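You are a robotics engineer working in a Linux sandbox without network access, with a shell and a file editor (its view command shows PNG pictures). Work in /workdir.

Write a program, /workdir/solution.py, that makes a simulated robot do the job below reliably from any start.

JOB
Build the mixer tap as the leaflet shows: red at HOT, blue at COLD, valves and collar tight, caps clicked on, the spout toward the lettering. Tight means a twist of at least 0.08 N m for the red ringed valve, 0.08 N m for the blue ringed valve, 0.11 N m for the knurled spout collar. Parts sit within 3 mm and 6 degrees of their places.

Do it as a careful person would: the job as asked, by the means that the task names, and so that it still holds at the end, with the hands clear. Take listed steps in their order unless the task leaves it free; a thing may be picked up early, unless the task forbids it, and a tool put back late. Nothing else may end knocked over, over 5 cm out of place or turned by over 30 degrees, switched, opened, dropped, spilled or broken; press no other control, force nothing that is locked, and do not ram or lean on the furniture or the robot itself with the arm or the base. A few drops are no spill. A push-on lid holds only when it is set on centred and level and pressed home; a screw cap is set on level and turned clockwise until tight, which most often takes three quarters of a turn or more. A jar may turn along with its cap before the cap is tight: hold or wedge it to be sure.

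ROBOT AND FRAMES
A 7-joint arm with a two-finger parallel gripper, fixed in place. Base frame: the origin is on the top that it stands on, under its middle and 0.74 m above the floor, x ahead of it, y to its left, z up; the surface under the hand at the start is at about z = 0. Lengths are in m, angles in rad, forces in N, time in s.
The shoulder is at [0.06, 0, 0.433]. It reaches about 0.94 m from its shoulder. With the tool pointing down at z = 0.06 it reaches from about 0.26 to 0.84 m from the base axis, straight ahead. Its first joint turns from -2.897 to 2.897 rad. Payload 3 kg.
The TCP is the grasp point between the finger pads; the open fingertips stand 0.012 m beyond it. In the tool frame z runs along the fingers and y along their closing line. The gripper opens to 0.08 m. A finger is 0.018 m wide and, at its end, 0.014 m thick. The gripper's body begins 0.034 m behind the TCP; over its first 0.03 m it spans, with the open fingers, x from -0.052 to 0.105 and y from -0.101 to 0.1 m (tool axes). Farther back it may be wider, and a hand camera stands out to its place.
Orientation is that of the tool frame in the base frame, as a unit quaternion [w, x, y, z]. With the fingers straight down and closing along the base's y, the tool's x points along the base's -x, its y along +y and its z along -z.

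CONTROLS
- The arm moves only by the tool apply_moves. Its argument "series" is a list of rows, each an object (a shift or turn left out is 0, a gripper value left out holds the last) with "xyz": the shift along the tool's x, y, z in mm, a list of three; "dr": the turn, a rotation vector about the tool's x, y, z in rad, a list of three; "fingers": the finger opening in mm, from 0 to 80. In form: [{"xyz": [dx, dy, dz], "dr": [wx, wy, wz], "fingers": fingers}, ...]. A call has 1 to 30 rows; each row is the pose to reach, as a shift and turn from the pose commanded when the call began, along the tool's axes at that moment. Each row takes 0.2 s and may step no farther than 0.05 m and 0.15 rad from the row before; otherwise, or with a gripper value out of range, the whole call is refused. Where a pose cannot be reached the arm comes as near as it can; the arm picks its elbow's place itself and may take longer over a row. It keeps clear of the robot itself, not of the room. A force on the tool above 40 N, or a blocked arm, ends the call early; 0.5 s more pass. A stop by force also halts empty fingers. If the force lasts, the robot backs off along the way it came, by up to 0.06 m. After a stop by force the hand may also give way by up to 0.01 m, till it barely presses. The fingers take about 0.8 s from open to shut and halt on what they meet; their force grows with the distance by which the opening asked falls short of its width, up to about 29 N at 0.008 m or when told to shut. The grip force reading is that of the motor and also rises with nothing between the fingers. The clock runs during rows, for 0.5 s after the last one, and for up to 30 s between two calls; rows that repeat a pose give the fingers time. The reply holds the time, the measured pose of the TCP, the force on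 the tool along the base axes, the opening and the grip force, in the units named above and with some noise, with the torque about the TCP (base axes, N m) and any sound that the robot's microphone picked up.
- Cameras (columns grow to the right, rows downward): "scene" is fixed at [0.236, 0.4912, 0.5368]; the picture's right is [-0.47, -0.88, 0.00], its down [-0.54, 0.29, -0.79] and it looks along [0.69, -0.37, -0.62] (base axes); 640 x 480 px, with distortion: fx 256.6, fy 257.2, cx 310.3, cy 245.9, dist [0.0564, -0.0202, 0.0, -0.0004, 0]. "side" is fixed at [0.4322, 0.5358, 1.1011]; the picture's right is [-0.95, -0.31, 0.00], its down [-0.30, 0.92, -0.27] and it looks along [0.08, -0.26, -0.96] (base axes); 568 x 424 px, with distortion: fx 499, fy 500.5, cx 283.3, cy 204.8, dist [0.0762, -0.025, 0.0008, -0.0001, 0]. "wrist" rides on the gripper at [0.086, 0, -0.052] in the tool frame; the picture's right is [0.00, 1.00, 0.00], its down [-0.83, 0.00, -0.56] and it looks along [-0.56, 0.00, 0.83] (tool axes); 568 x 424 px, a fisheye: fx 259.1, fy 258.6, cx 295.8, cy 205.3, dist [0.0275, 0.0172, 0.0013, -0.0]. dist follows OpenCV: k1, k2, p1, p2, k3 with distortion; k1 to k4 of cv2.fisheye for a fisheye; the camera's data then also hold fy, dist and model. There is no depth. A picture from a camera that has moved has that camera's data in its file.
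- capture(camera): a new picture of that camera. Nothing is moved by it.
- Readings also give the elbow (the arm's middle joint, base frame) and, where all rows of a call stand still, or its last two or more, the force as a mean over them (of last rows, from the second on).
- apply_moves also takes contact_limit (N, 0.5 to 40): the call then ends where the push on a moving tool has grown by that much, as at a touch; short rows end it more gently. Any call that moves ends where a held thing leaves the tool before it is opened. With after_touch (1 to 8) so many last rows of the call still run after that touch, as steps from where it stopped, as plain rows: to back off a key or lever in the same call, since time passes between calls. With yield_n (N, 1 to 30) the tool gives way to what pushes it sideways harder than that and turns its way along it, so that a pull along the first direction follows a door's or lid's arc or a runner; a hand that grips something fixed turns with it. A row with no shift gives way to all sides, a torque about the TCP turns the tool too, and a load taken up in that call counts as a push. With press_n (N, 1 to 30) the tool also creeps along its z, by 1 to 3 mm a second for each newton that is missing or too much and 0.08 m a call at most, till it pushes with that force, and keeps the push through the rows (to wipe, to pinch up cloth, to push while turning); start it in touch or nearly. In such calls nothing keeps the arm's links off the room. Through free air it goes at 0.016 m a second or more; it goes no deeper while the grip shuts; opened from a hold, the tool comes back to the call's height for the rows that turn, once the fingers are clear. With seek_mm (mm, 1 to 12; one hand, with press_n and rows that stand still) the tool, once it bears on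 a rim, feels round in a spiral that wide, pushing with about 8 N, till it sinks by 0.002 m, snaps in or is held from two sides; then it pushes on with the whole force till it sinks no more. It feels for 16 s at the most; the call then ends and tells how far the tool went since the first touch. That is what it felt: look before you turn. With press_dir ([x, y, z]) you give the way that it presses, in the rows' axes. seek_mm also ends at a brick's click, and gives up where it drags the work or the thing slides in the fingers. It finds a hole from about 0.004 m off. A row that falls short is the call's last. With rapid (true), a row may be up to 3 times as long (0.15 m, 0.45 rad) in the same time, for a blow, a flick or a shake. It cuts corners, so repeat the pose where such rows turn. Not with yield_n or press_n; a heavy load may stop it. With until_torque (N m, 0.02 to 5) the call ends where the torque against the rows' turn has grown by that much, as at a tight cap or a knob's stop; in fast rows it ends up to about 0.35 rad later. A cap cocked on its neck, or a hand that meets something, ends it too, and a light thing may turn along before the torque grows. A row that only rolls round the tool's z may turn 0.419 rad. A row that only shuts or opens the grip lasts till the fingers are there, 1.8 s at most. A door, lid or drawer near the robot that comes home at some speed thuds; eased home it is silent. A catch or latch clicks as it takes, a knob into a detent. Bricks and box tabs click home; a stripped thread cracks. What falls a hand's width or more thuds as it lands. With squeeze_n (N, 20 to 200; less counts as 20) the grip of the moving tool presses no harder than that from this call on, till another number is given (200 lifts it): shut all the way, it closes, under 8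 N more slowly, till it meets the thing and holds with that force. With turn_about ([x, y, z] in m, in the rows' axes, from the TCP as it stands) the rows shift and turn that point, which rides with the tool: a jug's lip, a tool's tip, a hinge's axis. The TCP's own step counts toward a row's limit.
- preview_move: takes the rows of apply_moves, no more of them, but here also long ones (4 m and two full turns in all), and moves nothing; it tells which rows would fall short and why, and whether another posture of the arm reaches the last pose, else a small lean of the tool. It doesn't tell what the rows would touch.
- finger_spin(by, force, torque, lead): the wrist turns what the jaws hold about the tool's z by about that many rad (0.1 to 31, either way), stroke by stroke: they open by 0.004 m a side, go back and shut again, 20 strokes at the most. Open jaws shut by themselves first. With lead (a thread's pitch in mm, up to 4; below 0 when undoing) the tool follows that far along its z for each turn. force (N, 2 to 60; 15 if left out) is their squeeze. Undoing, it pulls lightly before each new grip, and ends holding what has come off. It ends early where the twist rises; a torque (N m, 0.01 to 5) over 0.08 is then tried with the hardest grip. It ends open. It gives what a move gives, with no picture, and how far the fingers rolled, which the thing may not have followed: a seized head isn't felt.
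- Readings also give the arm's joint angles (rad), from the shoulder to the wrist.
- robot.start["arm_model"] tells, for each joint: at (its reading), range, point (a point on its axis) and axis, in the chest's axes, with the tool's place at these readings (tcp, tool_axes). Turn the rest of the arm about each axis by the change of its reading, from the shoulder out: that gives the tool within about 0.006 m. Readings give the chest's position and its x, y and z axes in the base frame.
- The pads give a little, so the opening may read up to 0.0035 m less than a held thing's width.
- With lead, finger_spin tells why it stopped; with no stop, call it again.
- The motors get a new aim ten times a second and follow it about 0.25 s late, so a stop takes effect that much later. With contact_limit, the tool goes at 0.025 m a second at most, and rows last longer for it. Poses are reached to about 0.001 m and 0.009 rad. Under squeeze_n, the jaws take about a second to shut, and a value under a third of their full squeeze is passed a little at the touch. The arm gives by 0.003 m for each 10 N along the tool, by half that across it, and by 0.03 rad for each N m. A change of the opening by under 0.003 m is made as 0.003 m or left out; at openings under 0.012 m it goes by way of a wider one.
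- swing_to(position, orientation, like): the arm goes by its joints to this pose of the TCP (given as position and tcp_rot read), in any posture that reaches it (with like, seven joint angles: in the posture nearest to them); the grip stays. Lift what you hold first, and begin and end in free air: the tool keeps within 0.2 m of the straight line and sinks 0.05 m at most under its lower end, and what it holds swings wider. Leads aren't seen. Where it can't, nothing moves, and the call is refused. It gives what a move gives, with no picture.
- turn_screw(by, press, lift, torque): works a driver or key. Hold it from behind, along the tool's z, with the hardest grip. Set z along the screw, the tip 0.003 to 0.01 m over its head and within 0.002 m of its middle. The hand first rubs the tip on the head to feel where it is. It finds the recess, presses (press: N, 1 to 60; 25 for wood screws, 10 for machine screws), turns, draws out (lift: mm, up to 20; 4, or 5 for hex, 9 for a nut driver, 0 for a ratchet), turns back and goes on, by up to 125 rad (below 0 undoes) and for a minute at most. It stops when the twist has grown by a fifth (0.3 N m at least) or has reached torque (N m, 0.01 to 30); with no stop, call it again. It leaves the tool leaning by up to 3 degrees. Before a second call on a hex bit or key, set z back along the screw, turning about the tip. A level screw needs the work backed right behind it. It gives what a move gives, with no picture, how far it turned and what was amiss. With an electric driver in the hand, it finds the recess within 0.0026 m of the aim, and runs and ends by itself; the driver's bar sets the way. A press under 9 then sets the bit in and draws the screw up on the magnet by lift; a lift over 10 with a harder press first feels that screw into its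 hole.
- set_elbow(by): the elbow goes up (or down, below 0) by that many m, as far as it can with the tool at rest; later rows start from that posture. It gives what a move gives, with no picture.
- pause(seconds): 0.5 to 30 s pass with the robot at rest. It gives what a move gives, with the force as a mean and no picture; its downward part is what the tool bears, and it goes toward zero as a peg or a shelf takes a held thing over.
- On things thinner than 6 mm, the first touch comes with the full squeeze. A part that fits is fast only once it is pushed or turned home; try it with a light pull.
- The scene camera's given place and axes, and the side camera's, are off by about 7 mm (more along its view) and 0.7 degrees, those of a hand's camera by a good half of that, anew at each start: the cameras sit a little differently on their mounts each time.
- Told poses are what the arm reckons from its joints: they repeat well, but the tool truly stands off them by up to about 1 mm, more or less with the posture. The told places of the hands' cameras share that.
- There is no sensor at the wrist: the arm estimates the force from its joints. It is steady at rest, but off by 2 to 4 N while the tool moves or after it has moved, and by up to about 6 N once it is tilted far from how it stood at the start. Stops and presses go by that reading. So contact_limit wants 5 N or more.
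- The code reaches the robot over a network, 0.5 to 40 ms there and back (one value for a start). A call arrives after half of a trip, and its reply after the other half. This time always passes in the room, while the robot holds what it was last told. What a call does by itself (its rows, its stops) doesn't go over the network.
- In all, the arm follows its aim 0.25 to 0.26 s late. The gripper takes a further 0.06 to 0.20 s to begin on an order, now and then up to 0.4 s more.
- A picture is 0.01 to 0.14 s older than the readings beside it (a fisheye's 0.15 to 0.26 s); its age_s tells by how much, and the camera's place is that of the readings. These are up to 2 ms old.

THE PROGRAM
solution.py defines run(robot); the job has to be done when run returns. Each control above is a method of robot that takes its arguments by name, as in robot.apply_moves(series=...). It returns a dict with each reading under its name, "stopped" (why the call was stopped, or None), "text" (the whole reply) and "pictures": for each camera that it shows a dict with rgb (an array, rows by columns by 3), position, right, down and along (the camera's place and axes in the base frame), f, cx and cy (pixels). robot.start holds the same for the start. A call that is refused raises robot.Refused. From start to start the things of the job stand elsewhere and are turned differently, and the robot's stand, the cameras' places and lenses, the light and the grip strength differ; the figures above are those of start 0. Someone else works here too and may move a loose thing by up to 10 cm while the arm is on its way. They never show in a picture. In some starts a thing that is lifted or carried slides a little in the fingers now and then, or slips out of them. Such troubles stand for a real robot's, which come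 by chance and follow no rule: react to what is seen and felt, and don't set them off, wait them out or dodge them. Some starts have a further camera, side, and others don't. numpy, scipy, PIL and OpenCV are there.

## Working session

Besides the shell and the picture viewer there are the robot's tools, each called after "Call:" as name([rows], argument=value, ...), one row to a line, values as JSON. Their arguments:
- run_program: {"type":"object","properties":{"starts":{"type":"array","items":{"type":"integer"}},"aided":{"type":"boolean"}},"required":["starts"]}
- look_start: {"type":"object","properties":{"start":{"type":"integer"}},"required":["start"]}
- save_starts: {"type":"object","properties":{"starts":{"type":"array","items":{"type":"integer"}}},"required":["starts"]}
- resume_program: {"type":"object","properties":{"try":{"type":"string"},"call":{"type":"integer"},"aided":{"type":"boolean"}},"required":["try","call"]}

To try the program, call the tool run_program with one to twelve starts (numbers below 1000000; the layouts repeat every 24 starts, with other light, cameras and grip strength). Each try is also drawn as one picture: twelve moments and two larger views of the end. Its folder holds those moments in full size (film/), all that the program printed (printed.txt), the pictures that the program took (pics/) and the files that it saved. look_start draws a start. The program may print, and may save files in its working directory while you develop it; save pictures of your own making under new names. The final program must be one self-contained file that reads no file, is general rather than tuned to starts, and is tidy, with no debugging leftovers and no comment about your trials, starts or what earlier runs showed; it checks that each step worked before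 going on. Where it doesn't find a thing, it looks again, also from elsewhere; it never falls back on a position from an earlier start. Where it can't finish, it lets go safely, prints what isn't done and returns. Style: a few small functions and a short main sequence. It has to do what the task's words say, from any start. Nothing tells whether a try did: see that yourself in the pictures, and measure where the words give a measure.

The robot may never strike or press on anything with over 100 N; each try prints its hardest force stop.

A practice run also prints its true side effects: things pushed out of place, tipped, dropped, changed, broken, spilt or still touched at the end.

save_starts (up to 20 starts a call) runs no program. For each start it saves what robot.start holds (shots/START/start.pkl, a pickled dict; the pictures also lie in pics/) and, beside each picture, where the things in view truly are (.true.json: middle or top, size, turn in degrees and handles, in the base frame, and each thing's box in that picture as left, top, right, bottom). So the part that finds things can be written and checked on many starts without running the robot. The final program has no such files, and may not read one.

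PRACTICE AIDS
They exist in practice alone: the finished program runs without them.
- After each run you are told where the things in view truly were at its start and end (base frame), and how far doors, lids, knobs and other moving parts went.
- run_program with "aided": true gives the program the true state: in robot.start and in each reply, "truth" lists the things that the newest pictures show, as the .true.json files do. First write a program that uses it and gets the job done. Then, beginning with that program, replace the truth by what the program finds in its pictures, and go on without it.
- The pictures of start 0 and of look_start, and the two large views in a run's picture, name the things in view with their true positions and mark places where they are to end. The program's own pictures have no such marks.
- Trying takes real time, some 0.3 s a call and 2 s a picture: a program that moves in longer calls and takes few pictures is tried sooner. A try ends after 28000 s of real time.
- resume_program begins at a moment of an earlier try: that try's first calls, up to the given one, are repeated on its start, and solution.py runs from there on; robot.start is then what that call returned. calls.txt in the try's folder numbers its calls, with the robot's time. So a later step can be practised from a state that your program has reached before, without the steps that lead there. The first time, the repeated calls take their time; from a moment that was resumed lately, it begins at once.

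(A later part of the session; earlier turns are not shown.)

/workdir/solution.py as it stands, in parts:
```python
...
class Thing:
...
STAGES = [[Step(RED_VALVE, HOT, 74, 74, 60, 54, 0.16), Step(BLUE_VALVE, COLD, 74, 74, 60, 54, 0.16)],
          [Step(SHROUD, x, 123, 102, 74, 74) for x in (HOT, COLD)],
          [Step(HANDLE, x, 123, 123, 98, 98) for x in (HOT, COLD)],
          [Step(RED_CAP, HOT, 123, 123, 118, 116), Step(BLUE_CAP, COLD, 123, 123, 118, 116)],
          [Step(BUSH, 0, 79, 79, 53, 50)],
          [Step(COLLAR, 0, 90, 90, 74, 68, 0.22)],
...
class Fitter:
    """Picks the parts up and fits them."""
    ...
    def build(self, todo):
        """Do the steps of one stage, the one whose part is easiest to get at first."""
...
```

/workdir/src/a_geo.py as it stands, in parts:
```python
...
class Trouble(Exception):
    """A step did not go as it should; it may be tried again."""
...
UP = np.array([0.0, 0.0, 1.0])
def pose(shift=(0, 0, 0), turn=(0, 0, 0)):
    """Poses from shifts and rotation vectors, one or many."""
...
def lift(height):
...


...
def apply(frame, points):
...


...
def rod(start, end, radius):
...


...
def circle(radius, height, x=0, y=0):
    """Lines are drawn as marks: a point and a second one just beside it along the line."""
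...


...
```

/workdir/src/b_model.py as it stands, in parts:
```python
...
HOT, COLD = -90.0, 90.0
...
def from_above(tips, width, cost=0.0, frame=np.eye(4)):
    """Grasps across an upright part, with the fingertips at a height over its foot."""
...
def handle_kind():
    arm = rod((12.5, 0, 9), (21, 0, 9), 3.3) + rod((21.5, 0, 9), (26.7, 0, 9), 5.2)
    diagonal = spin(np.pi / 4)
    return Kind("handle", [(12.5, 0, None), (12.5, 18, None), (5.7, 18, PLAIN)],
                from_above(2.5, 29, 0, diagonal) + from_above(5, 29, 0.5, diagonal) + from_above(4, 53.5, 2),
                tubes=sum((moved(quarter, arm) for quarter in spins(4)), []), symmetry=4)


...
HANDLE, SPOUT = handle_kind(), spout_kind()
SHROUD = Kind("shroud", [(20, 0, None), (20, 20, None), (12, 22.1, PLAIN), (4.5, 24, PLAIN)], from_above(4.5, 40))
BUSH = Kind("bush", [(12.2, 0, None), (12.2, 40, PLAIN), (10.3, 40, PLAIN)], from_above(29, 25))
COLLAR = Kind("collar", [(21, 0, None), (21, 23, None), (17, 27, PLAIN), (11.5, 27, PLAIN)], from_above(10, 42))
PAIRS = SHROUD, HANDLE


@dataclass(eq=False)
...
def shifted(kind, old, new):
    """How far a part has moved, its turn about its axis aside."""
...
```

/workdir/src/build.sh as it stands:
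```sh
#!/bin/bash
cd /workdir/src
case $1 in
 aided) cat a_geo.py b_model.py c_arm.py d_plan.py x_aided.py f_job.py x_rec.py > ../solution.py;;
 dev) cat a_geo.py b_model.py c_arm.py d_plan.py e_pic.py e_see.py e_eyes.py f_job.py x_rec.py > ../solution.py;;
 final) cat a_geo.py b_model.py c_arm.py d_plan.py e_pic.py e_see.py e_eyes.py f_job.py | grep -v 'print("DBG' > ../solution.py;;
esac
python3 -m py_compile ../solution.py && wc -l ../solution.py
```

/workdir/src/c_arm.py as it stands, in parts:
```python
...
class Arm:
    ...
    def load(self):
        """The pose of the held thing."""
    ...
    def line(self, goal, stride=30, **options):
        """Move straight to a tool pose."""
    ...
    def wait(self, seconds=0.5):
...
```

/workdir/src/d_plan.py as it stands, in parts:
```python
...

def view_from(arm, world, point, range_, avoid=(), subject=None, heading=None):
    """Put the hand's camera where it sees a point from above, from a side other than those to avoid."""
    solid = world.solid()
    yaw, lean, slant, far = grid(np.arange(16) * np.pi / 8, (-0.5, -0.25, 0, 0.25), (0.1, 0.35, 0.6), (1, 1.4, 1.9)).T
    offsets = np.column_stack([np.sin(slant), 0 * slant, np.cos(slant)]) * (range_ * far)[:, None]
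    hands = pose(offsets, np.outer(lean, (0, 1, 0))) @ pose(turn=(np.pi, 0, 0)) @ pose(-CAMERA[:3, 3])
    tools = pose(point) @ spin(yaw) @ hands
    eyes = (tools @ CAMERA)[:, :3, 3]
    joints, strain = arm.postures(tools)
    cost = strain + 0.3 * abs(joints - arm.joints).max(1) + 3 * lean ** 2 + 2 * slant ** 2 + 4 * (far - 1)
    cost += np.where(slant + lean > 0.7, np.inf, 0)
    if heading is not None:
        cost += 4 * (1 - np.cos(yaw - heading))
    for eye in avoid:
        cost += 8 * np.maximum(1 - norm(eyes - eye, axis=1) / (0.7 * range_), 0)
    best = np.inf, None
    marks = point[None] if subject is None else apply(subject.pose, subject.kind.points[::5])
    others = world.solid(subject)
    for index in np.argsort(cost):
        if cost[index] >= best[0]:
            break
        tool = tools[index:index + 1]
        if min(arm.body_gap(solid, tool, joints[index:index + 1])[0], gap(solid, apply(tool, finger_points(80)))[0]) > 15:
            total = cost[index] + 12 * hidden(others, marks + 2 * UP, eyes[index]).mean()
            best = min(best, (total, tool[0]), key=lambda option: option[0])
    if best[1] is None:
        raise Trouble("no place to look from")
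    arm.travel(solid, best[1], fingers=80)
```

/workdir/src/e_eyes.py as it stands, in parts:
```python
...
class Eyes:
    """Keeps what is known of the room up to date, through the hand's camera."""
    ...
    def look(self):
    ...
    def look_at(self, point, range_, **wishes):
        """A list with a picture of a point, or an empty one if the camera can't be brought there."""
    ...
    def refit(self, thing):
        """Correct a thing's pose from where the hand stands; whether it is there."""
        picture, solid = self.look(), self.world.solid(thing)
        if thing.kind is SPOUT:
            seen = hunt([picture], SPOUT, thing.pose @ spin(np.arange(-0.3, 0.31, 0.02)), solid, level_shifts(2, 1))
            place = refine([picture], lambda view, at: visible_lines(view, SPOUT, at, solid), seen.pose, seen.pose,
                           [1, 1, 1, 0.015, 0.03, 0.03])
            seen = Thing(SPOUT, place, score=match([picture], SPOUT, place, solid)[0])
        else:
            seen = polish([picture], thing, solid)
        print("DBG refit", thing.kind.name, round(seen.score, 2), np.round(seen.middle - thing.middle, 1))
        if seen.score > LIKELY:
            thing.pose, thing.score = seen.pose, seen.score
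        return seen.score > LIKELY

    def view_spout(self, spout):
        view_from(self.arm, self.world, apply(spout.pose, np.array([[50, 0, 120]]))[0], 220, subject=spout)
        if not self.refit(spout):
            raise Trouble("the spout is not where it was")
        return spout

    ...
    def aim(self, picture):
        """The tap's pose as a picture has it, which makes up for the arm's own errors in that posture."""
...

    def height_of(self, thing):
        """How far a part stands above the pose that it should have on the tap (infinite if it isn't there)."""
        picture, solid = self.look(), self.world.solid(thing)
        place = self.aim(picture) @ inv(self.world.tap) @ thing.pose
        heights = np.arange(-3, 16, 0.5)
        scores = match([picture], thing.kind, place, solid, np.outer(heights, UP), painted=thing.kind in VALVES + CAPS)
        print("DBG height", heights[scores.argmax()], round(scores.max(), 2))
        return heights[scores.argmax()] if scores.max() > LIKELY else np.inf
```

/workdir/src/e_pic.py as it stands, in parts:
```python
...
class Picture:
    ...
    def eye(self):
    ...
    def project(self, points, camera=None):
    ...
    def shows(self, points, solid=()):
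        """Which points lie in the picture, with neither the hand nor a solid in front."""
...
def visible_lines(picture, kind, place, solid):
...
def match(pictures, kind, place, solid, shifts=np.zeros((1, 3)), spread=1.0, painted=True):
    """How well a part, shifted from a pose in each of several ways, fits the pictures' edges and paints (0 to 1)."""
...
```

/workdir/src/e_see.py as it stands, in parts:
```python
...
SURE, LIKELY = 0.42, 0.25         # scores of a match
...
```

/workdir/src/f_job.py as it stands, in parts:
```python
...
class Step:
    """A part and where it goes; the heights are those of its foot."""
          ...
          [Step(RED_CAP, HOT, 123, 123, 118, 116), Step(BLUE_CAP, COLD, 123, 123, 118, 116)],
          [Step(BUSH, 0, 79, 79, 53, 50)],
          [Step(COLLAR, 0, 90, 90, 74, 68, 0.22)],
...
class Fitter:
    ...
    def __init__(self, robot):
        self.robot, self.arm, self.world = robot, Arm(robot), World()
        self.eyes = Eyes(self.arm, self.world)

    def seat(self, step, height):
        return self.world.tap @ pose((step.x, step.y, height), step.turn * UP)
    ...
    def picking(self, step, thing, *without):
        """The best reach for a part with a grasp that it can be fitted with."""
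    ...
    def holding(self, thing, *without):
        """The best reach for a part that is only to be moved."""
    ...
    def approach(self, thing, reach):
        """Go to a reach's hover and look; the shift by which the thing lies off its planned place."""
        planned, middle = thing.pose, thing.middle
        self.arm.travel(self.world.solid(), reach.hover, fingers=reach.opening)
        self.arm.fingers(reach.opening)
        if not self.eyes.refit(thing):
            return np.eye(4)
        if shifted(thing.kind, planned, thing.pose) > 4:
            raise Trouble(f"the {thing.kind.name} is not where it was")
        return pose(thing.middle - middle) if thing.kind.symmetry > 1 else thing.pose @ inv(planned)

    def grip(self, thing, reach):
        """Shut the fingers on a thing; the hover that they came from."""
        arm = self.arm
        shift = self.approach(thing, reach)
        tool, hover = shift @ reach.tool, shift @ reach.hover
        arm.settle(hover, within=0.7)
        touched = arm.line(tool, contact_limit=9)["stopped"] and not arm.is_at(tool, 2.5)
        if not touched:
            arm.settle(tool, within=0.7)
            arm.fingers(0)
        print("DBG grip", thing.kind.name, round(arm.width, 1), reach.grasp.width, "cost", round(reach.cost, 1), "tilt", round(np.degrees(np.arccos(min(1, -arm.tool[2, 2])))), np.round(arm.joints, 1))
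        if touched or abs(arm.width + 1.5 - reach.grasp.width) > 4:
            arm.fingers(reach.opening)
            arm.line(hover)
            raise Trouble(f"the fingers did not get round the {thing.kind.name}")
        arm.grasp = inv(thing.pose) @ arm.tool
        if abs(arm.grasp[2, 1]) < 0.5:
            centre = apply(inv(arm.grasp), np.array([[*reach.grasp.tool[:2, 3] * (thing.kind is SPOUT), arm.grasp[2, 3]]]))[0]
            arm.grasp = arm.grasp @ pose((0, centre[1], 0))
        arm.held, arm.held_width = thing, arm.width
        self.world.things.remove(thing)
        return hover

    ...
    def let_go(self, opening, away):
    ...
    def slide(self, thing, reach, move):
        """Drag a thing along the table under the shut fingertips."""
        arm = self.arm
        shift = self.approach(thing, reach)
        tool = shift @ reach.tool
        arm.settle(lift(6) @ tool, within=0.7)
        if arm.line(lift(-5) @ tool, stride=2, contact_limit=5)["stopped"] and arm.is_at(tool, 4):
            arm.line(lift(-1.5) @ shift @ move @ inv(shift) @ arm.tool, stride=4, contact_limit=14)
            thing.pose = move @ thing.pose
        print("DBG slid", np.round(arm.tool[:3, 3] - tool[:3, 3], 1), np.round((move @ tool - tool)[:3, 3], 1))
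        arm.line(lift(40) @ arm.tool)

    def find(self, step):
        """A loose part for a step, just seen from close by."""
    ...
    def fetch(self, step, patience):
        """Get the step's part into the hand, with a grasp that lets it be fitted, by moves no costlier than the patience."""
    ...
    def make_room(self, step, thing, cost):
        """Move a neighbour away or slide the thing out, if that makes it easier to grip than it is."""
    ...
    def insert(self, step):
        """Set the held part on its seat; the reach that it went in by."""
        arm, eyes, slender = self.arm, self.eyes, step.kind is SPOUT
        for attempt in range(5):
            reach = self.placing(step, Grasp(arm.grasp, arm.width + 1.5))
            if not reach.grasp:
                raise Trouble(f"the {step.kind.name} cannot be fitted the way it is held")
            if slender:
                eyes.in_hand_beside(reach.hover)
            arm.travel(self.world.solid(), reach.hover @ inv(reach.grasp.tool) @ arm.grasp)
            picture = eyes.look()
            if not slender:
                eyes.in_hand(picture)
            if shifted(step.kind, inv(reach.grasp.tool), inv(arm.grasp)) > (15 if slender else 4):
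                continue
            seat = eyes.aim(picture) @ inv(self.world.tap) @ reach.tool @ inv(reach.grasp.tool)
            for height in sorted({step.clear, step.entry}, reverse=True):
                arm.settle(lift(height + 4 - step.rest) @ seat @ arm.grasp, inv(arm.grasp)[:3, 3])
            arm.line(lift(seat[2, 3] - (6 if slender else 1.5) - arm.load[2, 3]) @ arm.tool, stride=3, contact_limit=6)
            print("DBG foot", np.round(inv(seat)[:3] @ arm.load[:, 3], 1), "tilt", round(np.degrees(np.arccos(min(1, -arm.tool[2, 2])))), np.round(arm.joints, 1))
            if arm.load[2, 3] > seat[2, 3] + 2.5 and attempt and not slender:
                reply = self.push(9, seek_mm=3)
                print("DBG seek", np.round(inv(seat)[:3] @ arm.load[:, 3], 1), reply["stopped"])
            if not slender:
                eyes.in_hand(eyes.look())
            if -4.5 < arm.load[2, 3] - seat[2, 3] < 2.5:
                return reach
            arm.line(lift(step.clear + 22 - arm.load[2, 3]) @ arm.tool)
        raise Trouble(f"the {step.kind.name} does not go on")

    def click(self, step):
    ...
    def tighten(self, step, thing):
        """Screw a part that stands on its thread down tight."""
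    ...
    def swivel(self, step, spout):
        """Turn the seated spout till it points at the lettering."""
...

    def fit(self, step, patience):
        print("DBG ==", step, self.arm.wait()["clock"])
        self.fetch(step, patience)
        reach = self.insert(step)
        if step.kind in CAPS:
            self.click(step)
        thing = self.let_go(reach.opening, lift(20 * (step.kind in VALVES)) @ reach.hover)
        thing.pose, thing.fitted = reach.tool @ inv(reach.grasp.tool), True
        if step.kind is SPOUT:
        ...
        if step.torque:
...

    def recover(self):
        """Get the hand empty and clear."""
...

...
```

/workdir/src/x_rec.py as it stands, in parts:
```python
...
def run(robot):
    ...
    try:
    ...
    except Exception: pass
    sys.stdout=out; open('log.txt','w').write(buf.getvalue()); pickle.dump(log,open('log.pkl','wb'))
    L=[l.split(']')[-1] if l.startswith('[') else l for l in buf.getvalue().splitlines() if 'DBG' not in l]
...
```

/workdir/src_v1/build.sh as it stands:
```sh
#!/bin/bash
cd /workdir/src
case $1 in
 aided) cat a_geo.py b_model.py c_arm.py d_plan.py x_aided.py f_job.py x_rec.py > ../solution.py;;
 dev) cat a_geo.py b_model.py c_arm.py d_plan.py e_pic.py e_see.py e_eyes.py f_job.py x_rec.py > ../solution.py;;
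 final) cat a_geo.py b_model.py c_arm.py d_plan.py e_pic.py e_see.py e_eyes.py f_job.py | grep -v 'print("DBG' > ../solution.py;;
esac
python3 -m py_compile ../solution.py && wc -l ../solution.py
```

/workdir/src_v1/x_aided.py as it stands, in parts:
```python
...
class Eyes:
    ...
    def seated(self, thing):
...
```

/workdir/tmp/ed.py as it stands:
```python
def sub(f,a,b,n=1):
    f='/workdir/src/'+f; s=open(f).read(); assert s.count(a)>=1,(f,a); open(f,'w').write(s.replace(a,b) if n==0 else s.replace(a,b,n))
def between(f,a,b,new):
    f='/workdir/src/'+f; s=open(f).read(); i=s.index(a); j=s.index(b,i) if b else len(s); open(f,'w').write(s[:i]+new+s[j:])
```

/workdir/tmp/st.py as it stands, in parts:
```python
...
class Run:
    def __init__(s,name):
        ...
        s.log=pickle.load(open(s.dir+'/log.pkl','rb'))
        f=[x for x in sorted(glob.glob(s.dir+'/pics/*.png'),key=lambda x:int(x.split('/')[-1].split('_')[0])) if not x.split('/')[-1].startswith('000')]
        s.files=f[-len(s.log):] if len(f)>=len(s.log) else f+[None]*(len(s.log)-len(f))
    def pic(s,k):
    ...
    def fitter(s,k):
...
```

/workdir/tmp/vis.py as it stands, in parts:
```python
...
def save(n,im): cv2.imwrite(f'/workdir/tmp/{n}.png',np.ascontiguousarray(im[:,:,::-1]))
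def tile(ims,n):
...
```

```bash
cd /workdir; ls runs/024_start56 | head -20; ls runs/024_start56/film | head -20; cat tmp/vis.py | head -60; cat tmp/vt.py; sed -n 110,130p runs/024_start56/calls.txt | cut -c1-220
```

```text
calls.txt
film
film.png
log.pkl
log.txt
pics
printed.txt
solution.py
00_0s.png
01_27s.png
02_52s.png
03_98s.png
04_129s.png
05_161s.png
06_287s.png
07_369s.png
08_467s.png
09_659s.png
10_814s.png
11_940s.png
import numpy as np, cv2, json, glob, pickle
def load(path):
    path=path.replace('.png','')
    p=json.load(open(path+'.json'))
    for k in('position','right','down','along','dist'): p[k]=np.array(p[k],float)
    p['rgb']=cv2.imread(path+'.png')[:,:,::-1].copy(); return p
def project(pic,P):
    q=(np.asarray(P,float)-pic['position'])@np.column_stack([pic['right'],pic['down'],pic['along']])
    x,y,z=q[...,0],q[...,1],q[...,2]; k=pic['dist']
    if pic['model']=='fisheye':
        r=np.hypot(x,y)+1e-12; t=np.arctan2(r,z); s=t*(1+k[0]*t**2+k[1]*t**4+k[2]*t**6+k[3]*t**8)/r; u,v=x*s,y*s
    else:
        z=np.maximum(z,1e-3); x=x/z;y=y/z;r=np.minimum(x*x+y*y,3); s=1+k[0]*r+k[1]*r*r+k[4]*r**3
        u=x*s+2*k[2]*x*y+k[3]*(r+2*x*x); v=y*s+k[2]*(r+2*y*y)+2*k[3]*x*y
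    return np.stack([pic['f']*u+pic['cx'],pic['fy']*v+pic['cy']],-1)
def ray(pic,uv):
    uv=np.asarray(uv,float); K=np.array([[pic['f'],0,pic['cx']],[0,pic['fy'],pic['cy']],[0,0,1]])
    a=uv.reshape(-1,1,2)
    n=cv2.fisheye.undistortPoints(a,K,pic['dist'][:4]) if pic['model']=='fisheye' else cv2.undistortPoints(a,K,pic['dist'])
    n=n.reshape(-1,2); d=n[:,:1]*pic['right']+n[:,1:]*pic['down']+pic['along']
    return (d/np.linalg.norm(d,axis=1,keepdims=True)).reshape(uv.shape[:-1]+(3,))
def hit(pic,uv,z):
    d=ray(pic,uv); return pic['position']+d*((z-pic['position'][2])/d[...,2:])
def warp(pic,c,ex,ey,w,h,res,interp=cv2.INTER_CUBIC):
    a=(np.arange(int(w/res))+.5)*res-w/2; b=(np.arange(int(h/res))+.5)*res-h/2
    P=np.asarray(c)+a[None,:,None]*np.asarray(ex,float)+b[:,None,None]*np.asarray(ey,float)
    uv=project(pic,P).astype(np.float32); return cv2.remap(pic['rgb'],uv[...,0],uv[...,1],interp)
def save(n,im): cv2.imwrite(f'/workdir/tmp/{n}.png',np.ascontiguousarray(im[:,:,::-1]))
def tile(ims,n):
    ims=list(ims); h=max(i.shape[0] for i in ims); w=max(i.shape[1] for i in ims)
    ims=[cv2.copyMakeBorder(i,0,h-i.shape[0],0,w-i.shape[1],cv2.BORDER_CONSTANT) for i in ims]
    while len(ims)%n: ims.append(np.zeros_like(ims[0]))
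    return np.vstack([np.hstack(ims[i:i+n]) for i in range(0,len(ims),n)])
def facing(pic,c,size,res=None,px=400):
    al=np.asarray(c)-pic['position']; al/=np.linalg.norm(al); ex=np.cross(al,[0,0,1.]); 
    ex=ex/np.linalg.norm(ex) if np.linalg.norm(ex)>.2 else pic['right']; ey=np.cross(al,ex)
    return warp(pic,c,ex,ey,size,size,size/px)
import sys,time,types,pickle
sys.path.insert(0,'/workdir/tmp')
import data,vis,lay
def load_src(*names):
    exec(''.join(open(f'/workdir/src/{n}.py').read() for n in names),globals())
load_src('a_geo','b_model','c_arm','d_plan','e_pic')
NAMES={'red ringed valve':RED_VALVE,'blue ringed valve':BLUE_VALVE,'valve shroud':SHROUD,'cross handle':HANDLE,'red handle cap':RED_CAP,'blue handle cap':BLUE_CAP,'spout bush':BUSH,'knurled spout collar':COLLAR,'swan neck spout':SPOUT}
def true_tap(s):
    c,R,yaw,T=lay.layout(s%24); return pose(np.round(c*100)*10,np.round(yaw/(np.pi/4))*np.pi/4*UP)
def overlay(pic,marks,c,size=80,px=240,text=''):
    f=dict(pic.lens); f['position']=pic.eye/1000; f['right'],f['down'],f['along']=pic.pose[:3,:3].T
    al=c-pic.eye; al/=norm(al); ex=np.cross(al,UP); ex=ex/norm(ex) if norm(ex)>.2 else f['right']; ey=np.cross(al,ex)
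    im=vis.warp(f,c/1000,ex,ey,size/1000*1.0001,size/1000*1.0001,size/px/1000).copy()
    if len(marks):
      d=marks[:,0]-pic.eye; q=pic.eye+d*((c-pic.eye)@al/(d@al))[:,None]-c
      for u,v in zip(q@ex,q@ey): cv2.circle(im,(int((u/size*px+px/2-.5)*8),int((v/size*px+px/2-.5)*8)),5,(0,255,255),-1,cv2.LINE_AA,3)
    cv2.putText(im,text,(3,14),0,.45,(255,255,0),1,cv2.LINE_AA); return im
110 251.0 s pause
111 257.9 s apply_moves
112 259.2 s apply_moves
113 260.3 s pause
114 260.3 s capture
115 268.8 s apply_moves
116 269.8 s apply_moves
117 270.8 s pause
118 270.8 s capture
119 272.9 s apply_moves
120 274.6 s apply_moves
121 280.1 s apply_moves
122 281.0 s apply_moves
123 287.0 s apply_moves
124 288.1 s pause
125 288.1 s capture
126 291.4 s apply_moves
127 292.4 s pause
128 292.4 s capture
129 294.3 s apply_moves
130 295.3 s pause
```

View /workdir/start0/pics/000_side.png

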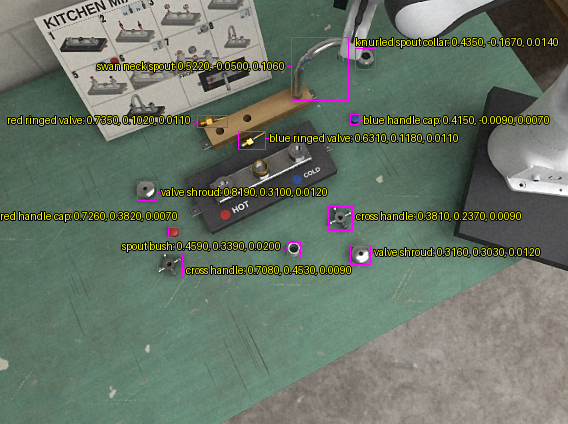

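```bash
cd /workdir; cp -r src src_bak_024; cat > tmp/e1.py <<'EOF'
import sys; sys.path.insert(0,'/workdir/tmp')
from ed import *
sub('f_job.py','''            arm.line(lift(-1.5) @ shift @ move @ inv(shift) @ arm.tool, stride=4, contact_limit=14)
''','''            arm.line(lift(-3) @ arm.tool)
            arm.line(shift @ move @ inv(shift) @ arm.tool, stride=4, contact_limit=16)
''')
between('f_job.py','        if not self.eyes.refit(thing):\n            return np.eye(4)','        return pose(thing.middle - middle)','''        if not self.eyes.refit(thing) or shifted(thing.kind, planned, thing.pose) > (14 if thing.kind is SPOUT else 4):
            raise Trouble(f"the {thing.kind.name} is not where it was")
''')
between('e_eyes.py','        if seen.score > LIKELY:\n            thing.pose, thing.score = seen.pose, seen.score\n        return seen.score','    def view_spout','''        if seen.score > LIKELY:
            thing.pose, thing.score = seen.pose, seen.score
        return seen.score > LIKELY or picture.shows(thing.points, solid).mean() < 0.5

''')
sub('e_eyes.py','whether it is there."""','whether it is there, for all that can be seen."""')
sub('f_job.py','if touched or abs(arm.width + 1.5 - reach.grasp.width) > 4:','if touched or not -6 < arm.width - reach.grasp.width < 2.5:')
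sub('b_model.py','rod((21.5, 0, 9), (26.7, 0, 9), 5.2)','rod((21.5, 0, 9), (27.2, 0, 9), 5.2)')
sub('b_model.py','from_above(4, 53.5, 2)','from_above(4, 57, 2)')
sub('b_model.py','from_above(29, 25)','from_above(31.5, 25)')
sub('f_job.py','Step(BUSH, 0, 79, 79, 53, 50)','Step(BUSH, 0, 79, 79, 51, 50)')
sub('f_job.py','if -4.5 < arm.load[2, 3] - seat[2, 3] < 2.5:','if -4.5 < arm.load[2, 3] - seat[2, 3] < (4 if slender else 2.5):')
sub('f_job.py','''        self.eyes = Eyes(self.arm, self.world)
''','''        self.eyes = Eyes(self.arm, self.world)
        self.seated = {}
''')
between('f_job.py','    def fit(self, step, patience):','    def recover','''    def put_on(self, step):
        """Set the held part on its seat and let go of it."""
        reach = self.insert(step)
        if step.kind in CAPS:
            self.click(step)
        thing = self.let_go(reach.opening, lift(20 * (step.kind in VALVES)) @ reach.hover)
        thing.pose, thing.fitted = reach.tool @ inv(reach.grasp.tool), True
        if step.kind is SPOUT:
            thing.pose = thing.pose @ SPOUT_SAG
        return thing

    def fit(self, step, patience):
        """Do a step, or what is left of it."""
        print("DBG ==", step, self.arm.wait()["clock"])
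        if step not in self.seated:
            self.fetch(step, patience)
            self.seated[step] = self.put_on(step)
        thing = self.seated[step]
        if step.kind is SPOUT:
            return self.swivel(step, thing)
        if step.torque:
            self.tighten(step, thing)
        thing.pose = lift(step.home - thing.pose[2, 3]) @ thing.pose
        proud = self.eyes.height_of(thing)
        if proud > 2.2:
            thing.pose, thing.fitted = lift(min(proud, 15)) @ thing.pose, False
            del self.seated[step]
            raise Trouble(f"the {step} is not home")

''')
sub('b_model.py','''PAIRS = SHROUD, HANDLE
''','''PAIRS = SHROUD, HANDLE
SPOUT_SAG = lift(20) @ pose(turn=(0, 0.07, 0)) @ lift(-20)        # it leans by its weight, within the play of its seat
''')
between('e_eyes.py','    def height_of','','''    def height_of(self, thing):
        """How far a part stands above the pose that it should have on the tap (infinite if it isn't there)."""
        pictures, solid, heights, scores = [self.look()], self.world.solid(thing), np.arange(-3, 16, 0.5), []
        for picture in pictures:
            place = self.aim(picture) @ inv(self.world.tap) @ thing.pose
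            scores.append(match([picture], thing.kind, place, solid, np.outer(heights, UP), painted=thing.kind in VALVES + CAPS))
            score = np.mean(scores, axis=0)
            height = heights[score.argmax()] if score.max() > LIKELY else np.inf
            print("DBG height", heights[score.argmax()], round(score.max(), 2))
            if height > 1.7 and len(pictures) < 3:
                pictures += self.look_at(thing.middle, 120, subject=thing, avoid=[seen.eye for seen in pictures], slant=0.6)
        return height
''')
sub('d_plan.py','subject=None, heading=None):','subject=None, heading=None, slant=0.0):')
sub('d_plan.py','''    yaw, lean, slant, far = grid''','''    yaw, lean, aside, far = grid''')
sub('d_plan.py','np.column_stack([np.sin(slant), 0 * slant, np.cos(slant)])','np.column_stack([np.sin(aside), 0 * aside, np.cos(aside)])')
sub('d_plan.py','2 * slant ** 2 + 4 * (far - 1)\n    cost += np.where(slant + lean > 0.7, np.inf, 0)','(2 + 20 * slant) * (aside - slant) ** 2 + 4 * (far - 1)\n    cost += np.where(aside + lean > 0.7, np.inf, 0)')
EOF
python3 tmp/e1.py && src/build.sh dev
cat > tmp/dig.py <<'EOF'
import sys,re,glob,numpy as np
def nums(s): return np.array([float(x) for x in re.findall(r'-?\d+\.?\d*',s)])
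for pat in sys.argv[1:]:
  for d in sorted(glob.glob(f'/workdir/runs/{pat}*')):
    out=[]; cur='';k=''; shown=None
    for l in open(d+'/log.txt').read().splitlines():
        m=re.match(r'((\[\d+\])*)(.*)',l); k=m.group(2) or k; l=m.group(3).replace('DBG ','')
        if l.startswith('=='): cur=l[3:].rsplit('.',1)[0]; continue
        w=l.split(' ')[0]; n=nums(re.sub(r'\(.*','',l)); show=True
        if w=='hand': show=n[0]<.35 or np.linalg.norm(n[1:4])>7 or np.linalg.norm(n[4:7])>8
        elif w=='foot': show=n[2]>2.5; l=f'miss {n[0]},{n[1]},{n[2]} t{n[3]:.0f}'
        elif w=='aim': show=np.linalg.norm(n)>3
        elif w=='height': show=abs(n[0])>1.7 or n[1]<.4
        elif w=='refit': show=n[0]<.33; l=f'refit {n[0]}'
        elif w=='found': show=n[0]<.4
        elif w=='plan': show=not len(n) or n.min()>9
        elif w=='grip': show=not -6<n[0]-n[1]<2.5; l=l.split('cost')[0]
        elif w=='spin': show='None' not in l and 'torque asked' not in l
        elif w=='heard': show='snap' not in l
        elif w in('new','gone'): show=False
        elif w=='swivel': show=abs(n[0])>2.3
        elif w=='seek': l=l[:28]
        elif w=='end':
            T=eval(l[4:]); l='end '+str([t for t in T if t[1]>2 or t[0]=='spout'])
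        if show:
            if shown!=cur: out.append('\n >'+cur+':'); shown=cur
            out.append(k+re.sub(r'\s+',' ',l).replace('apply_moves ','').replace('Trying again: the','!')[:130]+';')
    print('##',d.split('/')[-1],' '.join(out))
EOF
grep -h "left the tool\|slipped\|thud" runs/0{18,21,22,23,24}*/log.txt | cut -c1-170
```

```text
1558 ../solution.py
DBG event apply_moves 807.6 thud, thud None
DBG event apply_moves 808.6 thud, thud None
DBG event apply_moves 441.3 None stopped in row 2: the held thing left the tool; the commanded pose is now the measured one
DBG event apply_moves 794.4 thud None
DBG event apply_moves 772.6 thud, thud None
DBG event apply_moves 773.5 thud None
DBG event apply_moves call 66 119.3 thud stopped in row 6: the held thing left the tool; the commanded pose is now the measured one [390.  81. 184.]
Trying again: the red valve slipped out of the fingers
DBG event apply_moves call 132 283.1 None stopped in row 2: the held thing left the tool; the commanded pose is now the measured one [614. 438.  76.]
Trying again: the blue valve slipped out of the fingers
DBG event apply_moves call 319 627.9 thud stopped in row 9: the held thing left the tool; the commanded pose is now the measured one [400.  48. 185.]
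Trying again: the handle slipped out of the fingers
DBG event apply_moves call 206 474.1 None stopped in row 2: the held thing left the tool; the commanded pose is now the measured one [703. 296.  80.]
Trying again: the shroud slipped out of the fingersgrep: runs/021*/log.txt: No such file or directory
```

Call:
resume_program(try="024_start56", call=1, aided=true)

```text
start 56: the program ran to its end; ended at 1 s after 1 calls; force stops 0; side effects: none; picture: runs/025_start56/film.png
truly, at the start (base frame, m): valve shroud middle [0.11, 0.45, 0.012], turned 42.0 degrees; cross handle middle [0.189, 0.141, 0.009], turned -91.0 degrees; valve shroud middle [0.734, 0.361, 0.012], turned -5.0 degrees; cross handle middle [0.499, 0.175, 0.009], turned 81.0 degrees; spout bush middle [0.403, 0.158, 0.02], turned 150.0 degrees; swan neck spout middle [0.616, 0.455, 0.106], turned 90.0 degrees; red ringed valve middle [0.39, 0.512, 0.011], turned 111.0 degrees; red handle cap middle [0.145, 0.286, 0.007], turned 101.0 degrees; blue ringed valve middle [0.442, 0.516, 0.011], turned -56.0 degrees; blue handle cap middle [0.661, 0.389, 0.007], turned -42.0 degrees; knurled spout collar middle [0.657, 0.302, 0.014], turned 27.0 degrees
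truly, at the end (base frame, m): valve shroud middle [0.11, 0.45, 0.012], turned 42.0 degrees; cross handle middle [0.189, 0.141, 0.009], turned -91.0 degrees; valve shroud middle [0.734, 0.361, 0.012], turned -5.0 degrees; cross handle middle [0.499, 0.175, 0.009], turned 81.0 degrees; spout bush middle [0.403, 0.158, 0.02], turned 150.0 degrees; swan neck spout middle [0.616, 0.455, 0.106], turned 90.0 degrees; red ringed valve middle [0.39, 0.512, 0.011], turned 111.0 degrees; red handle cap middle [0.145, 0.286, 0.007], turned 101.0 degrees; blue ringed valve middle [0.442, 0.516, 0.011], turned -56.0 degrees; blue handle cap middle [0.661, 0.389, 0.007], turned -42.0 degrees; knurled spout collar middle [0.657, 0.302, 0.014], turned 27.0 degrees
  File "solution.py", line 1026, in __init__
    self.mount, self.green = np.eye(4), table_hue(arm.robot.start["pictures"]["wrist"]["rgb"])
                                                  ~~~~~~~~~~~~~~~~~~~~~~~~~~~^^^^^^^^^
KeyError: 'wrist' | cpu 0
```

```bash
cd /workdir; cat > tmp/res.py <<'EOF'
"""res.py RUN K [code]: build a solution.py that goes on from capture K of RUN"""
import sys,pickle,base64,glob,os,numpy as np
run,k=sys.argv[1],int(sys.argv[2]); code=sys.argv[3] if len(sys.argv)>3 else ''
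if os.path.exists(code): code=open(code).read()
d=sorted(glob.glob(f'/workdir/runs/*{run}'))[-1]; s=int(d.split('start')[-1])
log=pickle.load(open(d+'/log.pkl','rb')); st=log[k]['state']
start=pickle.load(open(d+'/start.pkl' if os.path.exists(d+'/start.pkl') else f'/workdir/shots/{s%24}/start.pkl','rb'))
keep={a:start[a] for a in('arm_model','chest position','chest axes')}
def plain(o):
    if isinstance(o,np.ndarray): return o.tolist()
    if isinstance(o,np.generic): return o.item()
    if isinstance(o,dict): return {a:plain(b) for a,b in o.items()}
    if isinstance(o,(list,tuple)): return [plain(b) for b in o]
    return o
src=''.join(open(f'/workdir/src/{n}.py').read() for n in 'a_geo b_model c_arm d_plan e_pic e_see e_eyes f_job'.split())
src+=f'''
def run(robot):
    st,keep={plain(st)!r},{plain(keep)!r}
    robot.start={{**robot.start,**robot.pause(seconds=0.5),**keep,'pictures':robot.capture(camera='wrist')['pictures']}}
    KIND={{k.name:k for k in globals().values() if isinstance(k,Kind)}}
    F=Fitter(robot); a,w,E=F.arm,F.world,F.eyes; A=np.array
    E.mount,E.green,w.tap,w.leaflet=A(st['mount']),A(st['green']),A(st['tap']),A(st['leaflet'])
    w.things=[Thing(KIND[n],A(p),f,sc) for n,p,f,sc in st['things']]
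    if st['held']: a.grasp=A(st['grasp']); a.held=Thing(KIND[st['held']],a.load); a.held_width=a.width
    STEP={{str(s):s for g in STAGES for s in g}}
    done=lambda s:any(t.fitted and t.kind is s.kind and abs((inv(w.tap)@t.pose)[0,3]-s.x)<20 for t in w.things)
    stages=[[s for s in g if not done(s)] for g in STAGES]
    def go(n=9):
        for g in [g for g in stages if g][:n]: F.build(g)
'''+''.join('    '+l+'\n' for l in (code or 'go()').splitlines())
open('/workdir/solution.py','w').write(src+open('/workdir/src/x_rec.py').read())
print(d.split('/')[-1],'call',log[k]['call']+log[0].get('base',0),log[k]['tag'])
EOF
python3 - <<'EOF'
import sys; sys.path.insert(0,'/workdir/tmp')
from ed import *
sub('x_rec.py',"    sys.stdout=out; open('log.txt'","    pickle.dump({a:b for a,b in robot.start.items() if a not in('pictures','truth')},open('start.pkl','wb')) if 'arm_model' in robot.start else None\n    sys.stdout=out; open('log.txt'")
EOF
grep -n "slid\|slide plan\|==" runs/024_start56/log.txt | head -20; grep -n -B3 "slide plan" runs/024_start56/log.txt | head -8
```

```text
11:DBG == red valve at HOT 71.4
36:DBG == blue valve at COLD 251.0
39:DBG slide plan 1.7
41:DBG slid [-99.8   0.6  -0.3] [-100.1    0.     0. ]
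47:DBG slide plan 1.6
49:DBG slid [-99.7  -0.4   0.3] [-99.7  -0.1   0. ]
55:DBG slide plan 1.7
57:DBG slid [-10.4  -4.9   1.1] [-11.1  -4.6   0. ]
63:DBG slide plan 1.7
65:DBG slid [ 0.8 -0.   1.2] [0.1 0.2 0. ]
91:DBG == shroud at HOT 567.8
103:DBG == shroud at COLD 606.6
109:DBG == shroud at COLD 629.5
124:DBG == handle at HOT 686.3
136:DBG == handle at COLD 717.4
142:DBG == handle at COLD 745.9
148:DBG == handle at COLD 772.9
154:DBG == handle at COLD 799.6
160:DBG == handle at COLD 827.0
166:DBG == handle at COLD 856.7
36-DBG == blue valve at COLD 251.0
37-[25]DBG found blue valve 0.59 [449. 521.  10.]
38-DBG plan inf inf
39:DBG slide plan 1.7
--
44-[28][29][30][31][32][33]DBG new blue valve [446. 522.  10.] 0.35
45-[34]DBG found blue valve 0.59 [445. 521.  10.]
46-DBG plan inf 10.9
```

```bash
cd /workdir; cat > tmp/c1.py <<'EOF'
step=STEP['blue valve at COLD']
for i in range(3):
    thing=F.find(step); before=thing.middle
    print('at',np.round(before),round(F.picking(step,thing).cost,1),round(F.holding(thing).cost,1))
    if not F.make_room(step,thing,12): break
    print('want',np.round(thing.middle))
EOF
python3 tmp/res.py 024_start56 25 tmp/c1.py
```

```text
024_start56 call 114 ['look', 'look_at', 'find', 'fetch', 'fit']
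```

Call:
resume_program(try="024_start56", call=114, aided=true)

```text
start 56: the program ran to its end; ended at 333 s after 52 calls; force stops 0; side effects: none; picture: runs/026_start56/film.png
truly, at the start (base frame, m): valve shroud middle [0.11, 0.45, 0.012], turned 42.0 degrees; cross handle middle [0.189, 0.141, 0.009], turned -91.0 degrees; valve shroud middle [0.734, 0.361, 0.012], turned -5.0 degrees; cross handle middle [0.499, 0.175, 0.009], turned 81.0 degrees; spout bush middle [0.403, 0.158, 0.02], turned 150.0 degrees; swan neck spout middle [0.616, 0.455, 0.106], turned 90.0 degrees; red ringed valve middle [0.39, 0.512, 0.011], turned 111.0 degrees; red handle cap middle [0.145, 0.286, 0.007], turned 101.0 degrees; blue ringed valve middle [0.442, 0.516, 0.011], turned -56.0 degrees; blue handle cap middle [0.661, 0.389, 0.007], turned -42.0 degrees; knurled spout collar middle [0.657, 0.302, 0.014], turned 27.0 degrees
truly, at the end (base frame, m): valve shroud middle [0.183, 0.421, 0.012], turned 45.0 degrees; cross handle middle [0.189, 0.141, 0.009], turned -91.0 degrees; valve shroud middle [0.734, 0.361, 0.012], turned -5.0 degrees; cross handle middle [0.499, 0.175, 0.009], turned 81.0 degrees; spout bush middle [0.403, 0.158, 0.02], turned 150.0 degrees; swan neck spout middle [0.616, 0.455, 0.106], turned 90.0 degrees; red ringed valve middle [0.31, 0.32, 0.089], turned 10.0 degrees; red handle cap middle [0.145, 0.286, 0.007], turned 101.0 degrees; blue ringed valve middle [0.343, 0.519, 0.011], turned -80.0 degrees; blue handle cap middle [0.661, 0.389, 0.007], turned -42.0 degrees; knurled spout collar middle [0.657, 0.302, 0.014], turned 27.0 degrees; leaflet middle [0.331, 0.653, 0.133], turned -4.0 degrees
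    shift = self.approach(thing, reach)
  File "solution.py", line 1232, in approach
    raise Trouble(f"the {thing.kind.name} is not where it was")
<run_path>.Trouble: the shroud is not where it was | cpu 8
```

```bash
cd /workdir; head -30 runs/026_start56/log.txt | cut -c1-160
```

```text
[0][1]DBG found blue valve 0.59 [448. 521.  10.]
at [448. 521.  10.] inf inf
DBG slide plan 1.8
[2]DBG refit blue valve 0.62 [0.4 0.6 0. ]
DBG slid [-97.9   0.6   1. ] [-99.8  -0.2   0. ]
want [349. 521.  10.]
[3]DBG found blue valve 0.59 [351. 521.  10.]
at [351. 521.  10.] inf 1.6
[4][5]DBG refit shroud 0.61 [ 0.2 -0.2  0. ]
DBG grip shroud 38.9 40 cost 0.1 tilt 0 [ 1.5  0.8 -0.   2.4  0.   0.  -3.3]
[6]DBG hand 0.68 [-0.2  0.2 -0.2] [ 0.  -0.1 -0. ]
[7]DBG hand 0.69 [-0.   0.1 -0.1] [-0.1 -0.1 -0. ]
want [351. 521.  10.]
[8]DBG found blue valve 0.62 [351. 521.  10.]
at [351. 521.  10.] inf 1.6
[9][10]DBG refit shroud 0.0 [ 0.2 -0.3  0. ]
Traceback (most recent call last):
  File "solution.py", line 1571, in run
    try: _run(Rec())
         ~~~~^^^^^^^
  File "solution.py", line 1543, in run
    if not F.make_room(step,thing,12): break
           ~~~~~~~~~~~^^^^^^^^^^^^^^^
  File "solution.py", line 1365, in make_room
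    self.take(other, hold)
    ~~~~~~~~~^^^^^^^^^^^^^
  File "solution.py", line 1260, in take
    hover = self.grip(thing, reach)
  File "solution.py", line 1238, in grip
    shift = self.approach(thing, reach)
```

```bash
cd /workdir/tmp; cat > v1.py <<'EOF'
from st import *
R=Run(sys.argv[1]); ims=[]
for k in map(int,sys.argv[2:]):
    F=R.fitter(k); p=R.pic(k); im=p.lens['rgb'].copy()
    for t in F.world.things+([F.arm.held] if F.arm.held else []):
        if t.kind is SPOUT or 1:
            m=apply(t.pose,visible_lines(p,t.kind,t.pose,[]))
            if len(m):
              for u,v in p.project(m[:,0])[::2]: cv2.circle(im,(int(u*8),int(v*8)),4,(0,255,255),-1,cv2.LINE_AA,3)
    cv2.putText(im,str(k),(3,14),0,.5,(255,255,0),1); ims.append(im)
vis.save('a',vis.tile(ims,2))
EOF
python3 v1.py 026_start56 9 10; python3 - <<'EOF'
import pickle,numpy as np
L=pickle.load(open('/workdir/runs/026_start56/log.pkl','rb'))
for k in (4,7,8,9,10): print(k,[(t['name'],t['centre']) for t in L[k]['truth'] if 'shroud' in t['name']],[np.round(p[:3,3]) for n,p,f,s in L[k]['state']['things'] if n=='shroud'])
EOF
```

```text
4 [('valve shroud', [0.11, 0.45, 0.012]), ('valve shroud', [0.734, 0.361, 0.012])] [array([111., 450.,   0.]), array([735., 361.,  -0.])]
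7 [('valve shroud', [0.121, 0.4, 0.058]), ('valve shroud', [0.734, 0.361, 0.012])] [array([735., 361.,  -0.])]
8 [('valve shroud', [0.121, 0.399, 0.012]), ('valve shroud', [0.734, 0.361, 0.012])] [array([735., 361.,  -0.]), array([121., 400.,   0.])]
9 [('valve shroud', [0.121, 0.399, 0.012]), ('valve shroud', [0.734, 0.361, 0.012])] [array([735., 361.,  -0.]), array([121., 400.,   0.])]
10 [('valve shroud', [0.183, 0.421, 0.012]), ('valve shroud', [0.734, 0.361, 0.012])] [array([735., 361.,  -0.]), array([122., 400.,   0.])]
```

View /workdir/tmp/a.png

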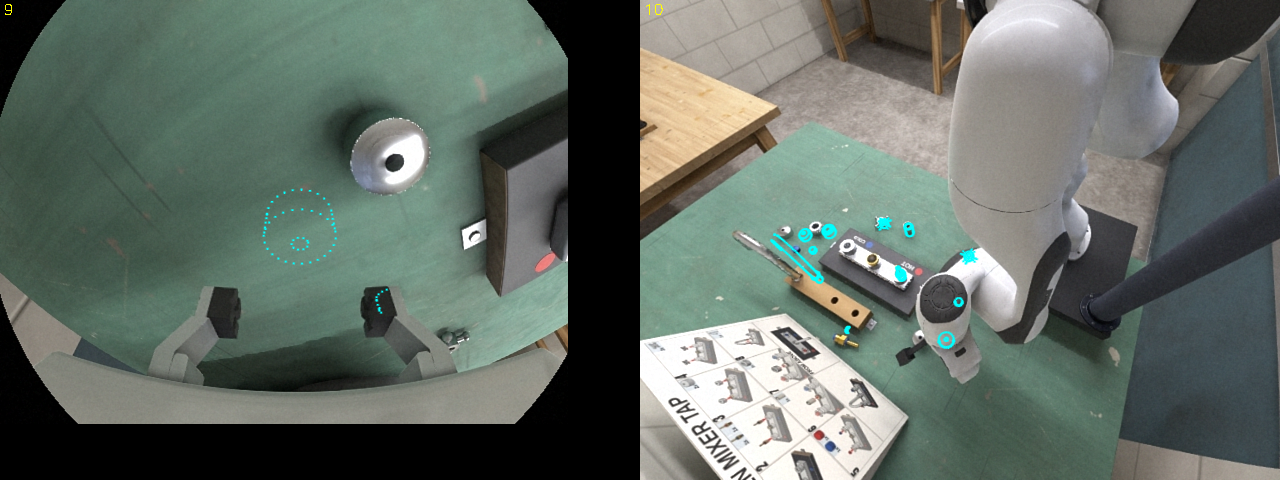

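```bash
cd /workdir; sed -i "s#glob.glob(s.dir+'/pics/\*.png')#glob.glob(s.dir+'/pics/*wrist.png')#" tmp/st.py
src/build.sh dev
```

```text
1559 ../solution.py
```

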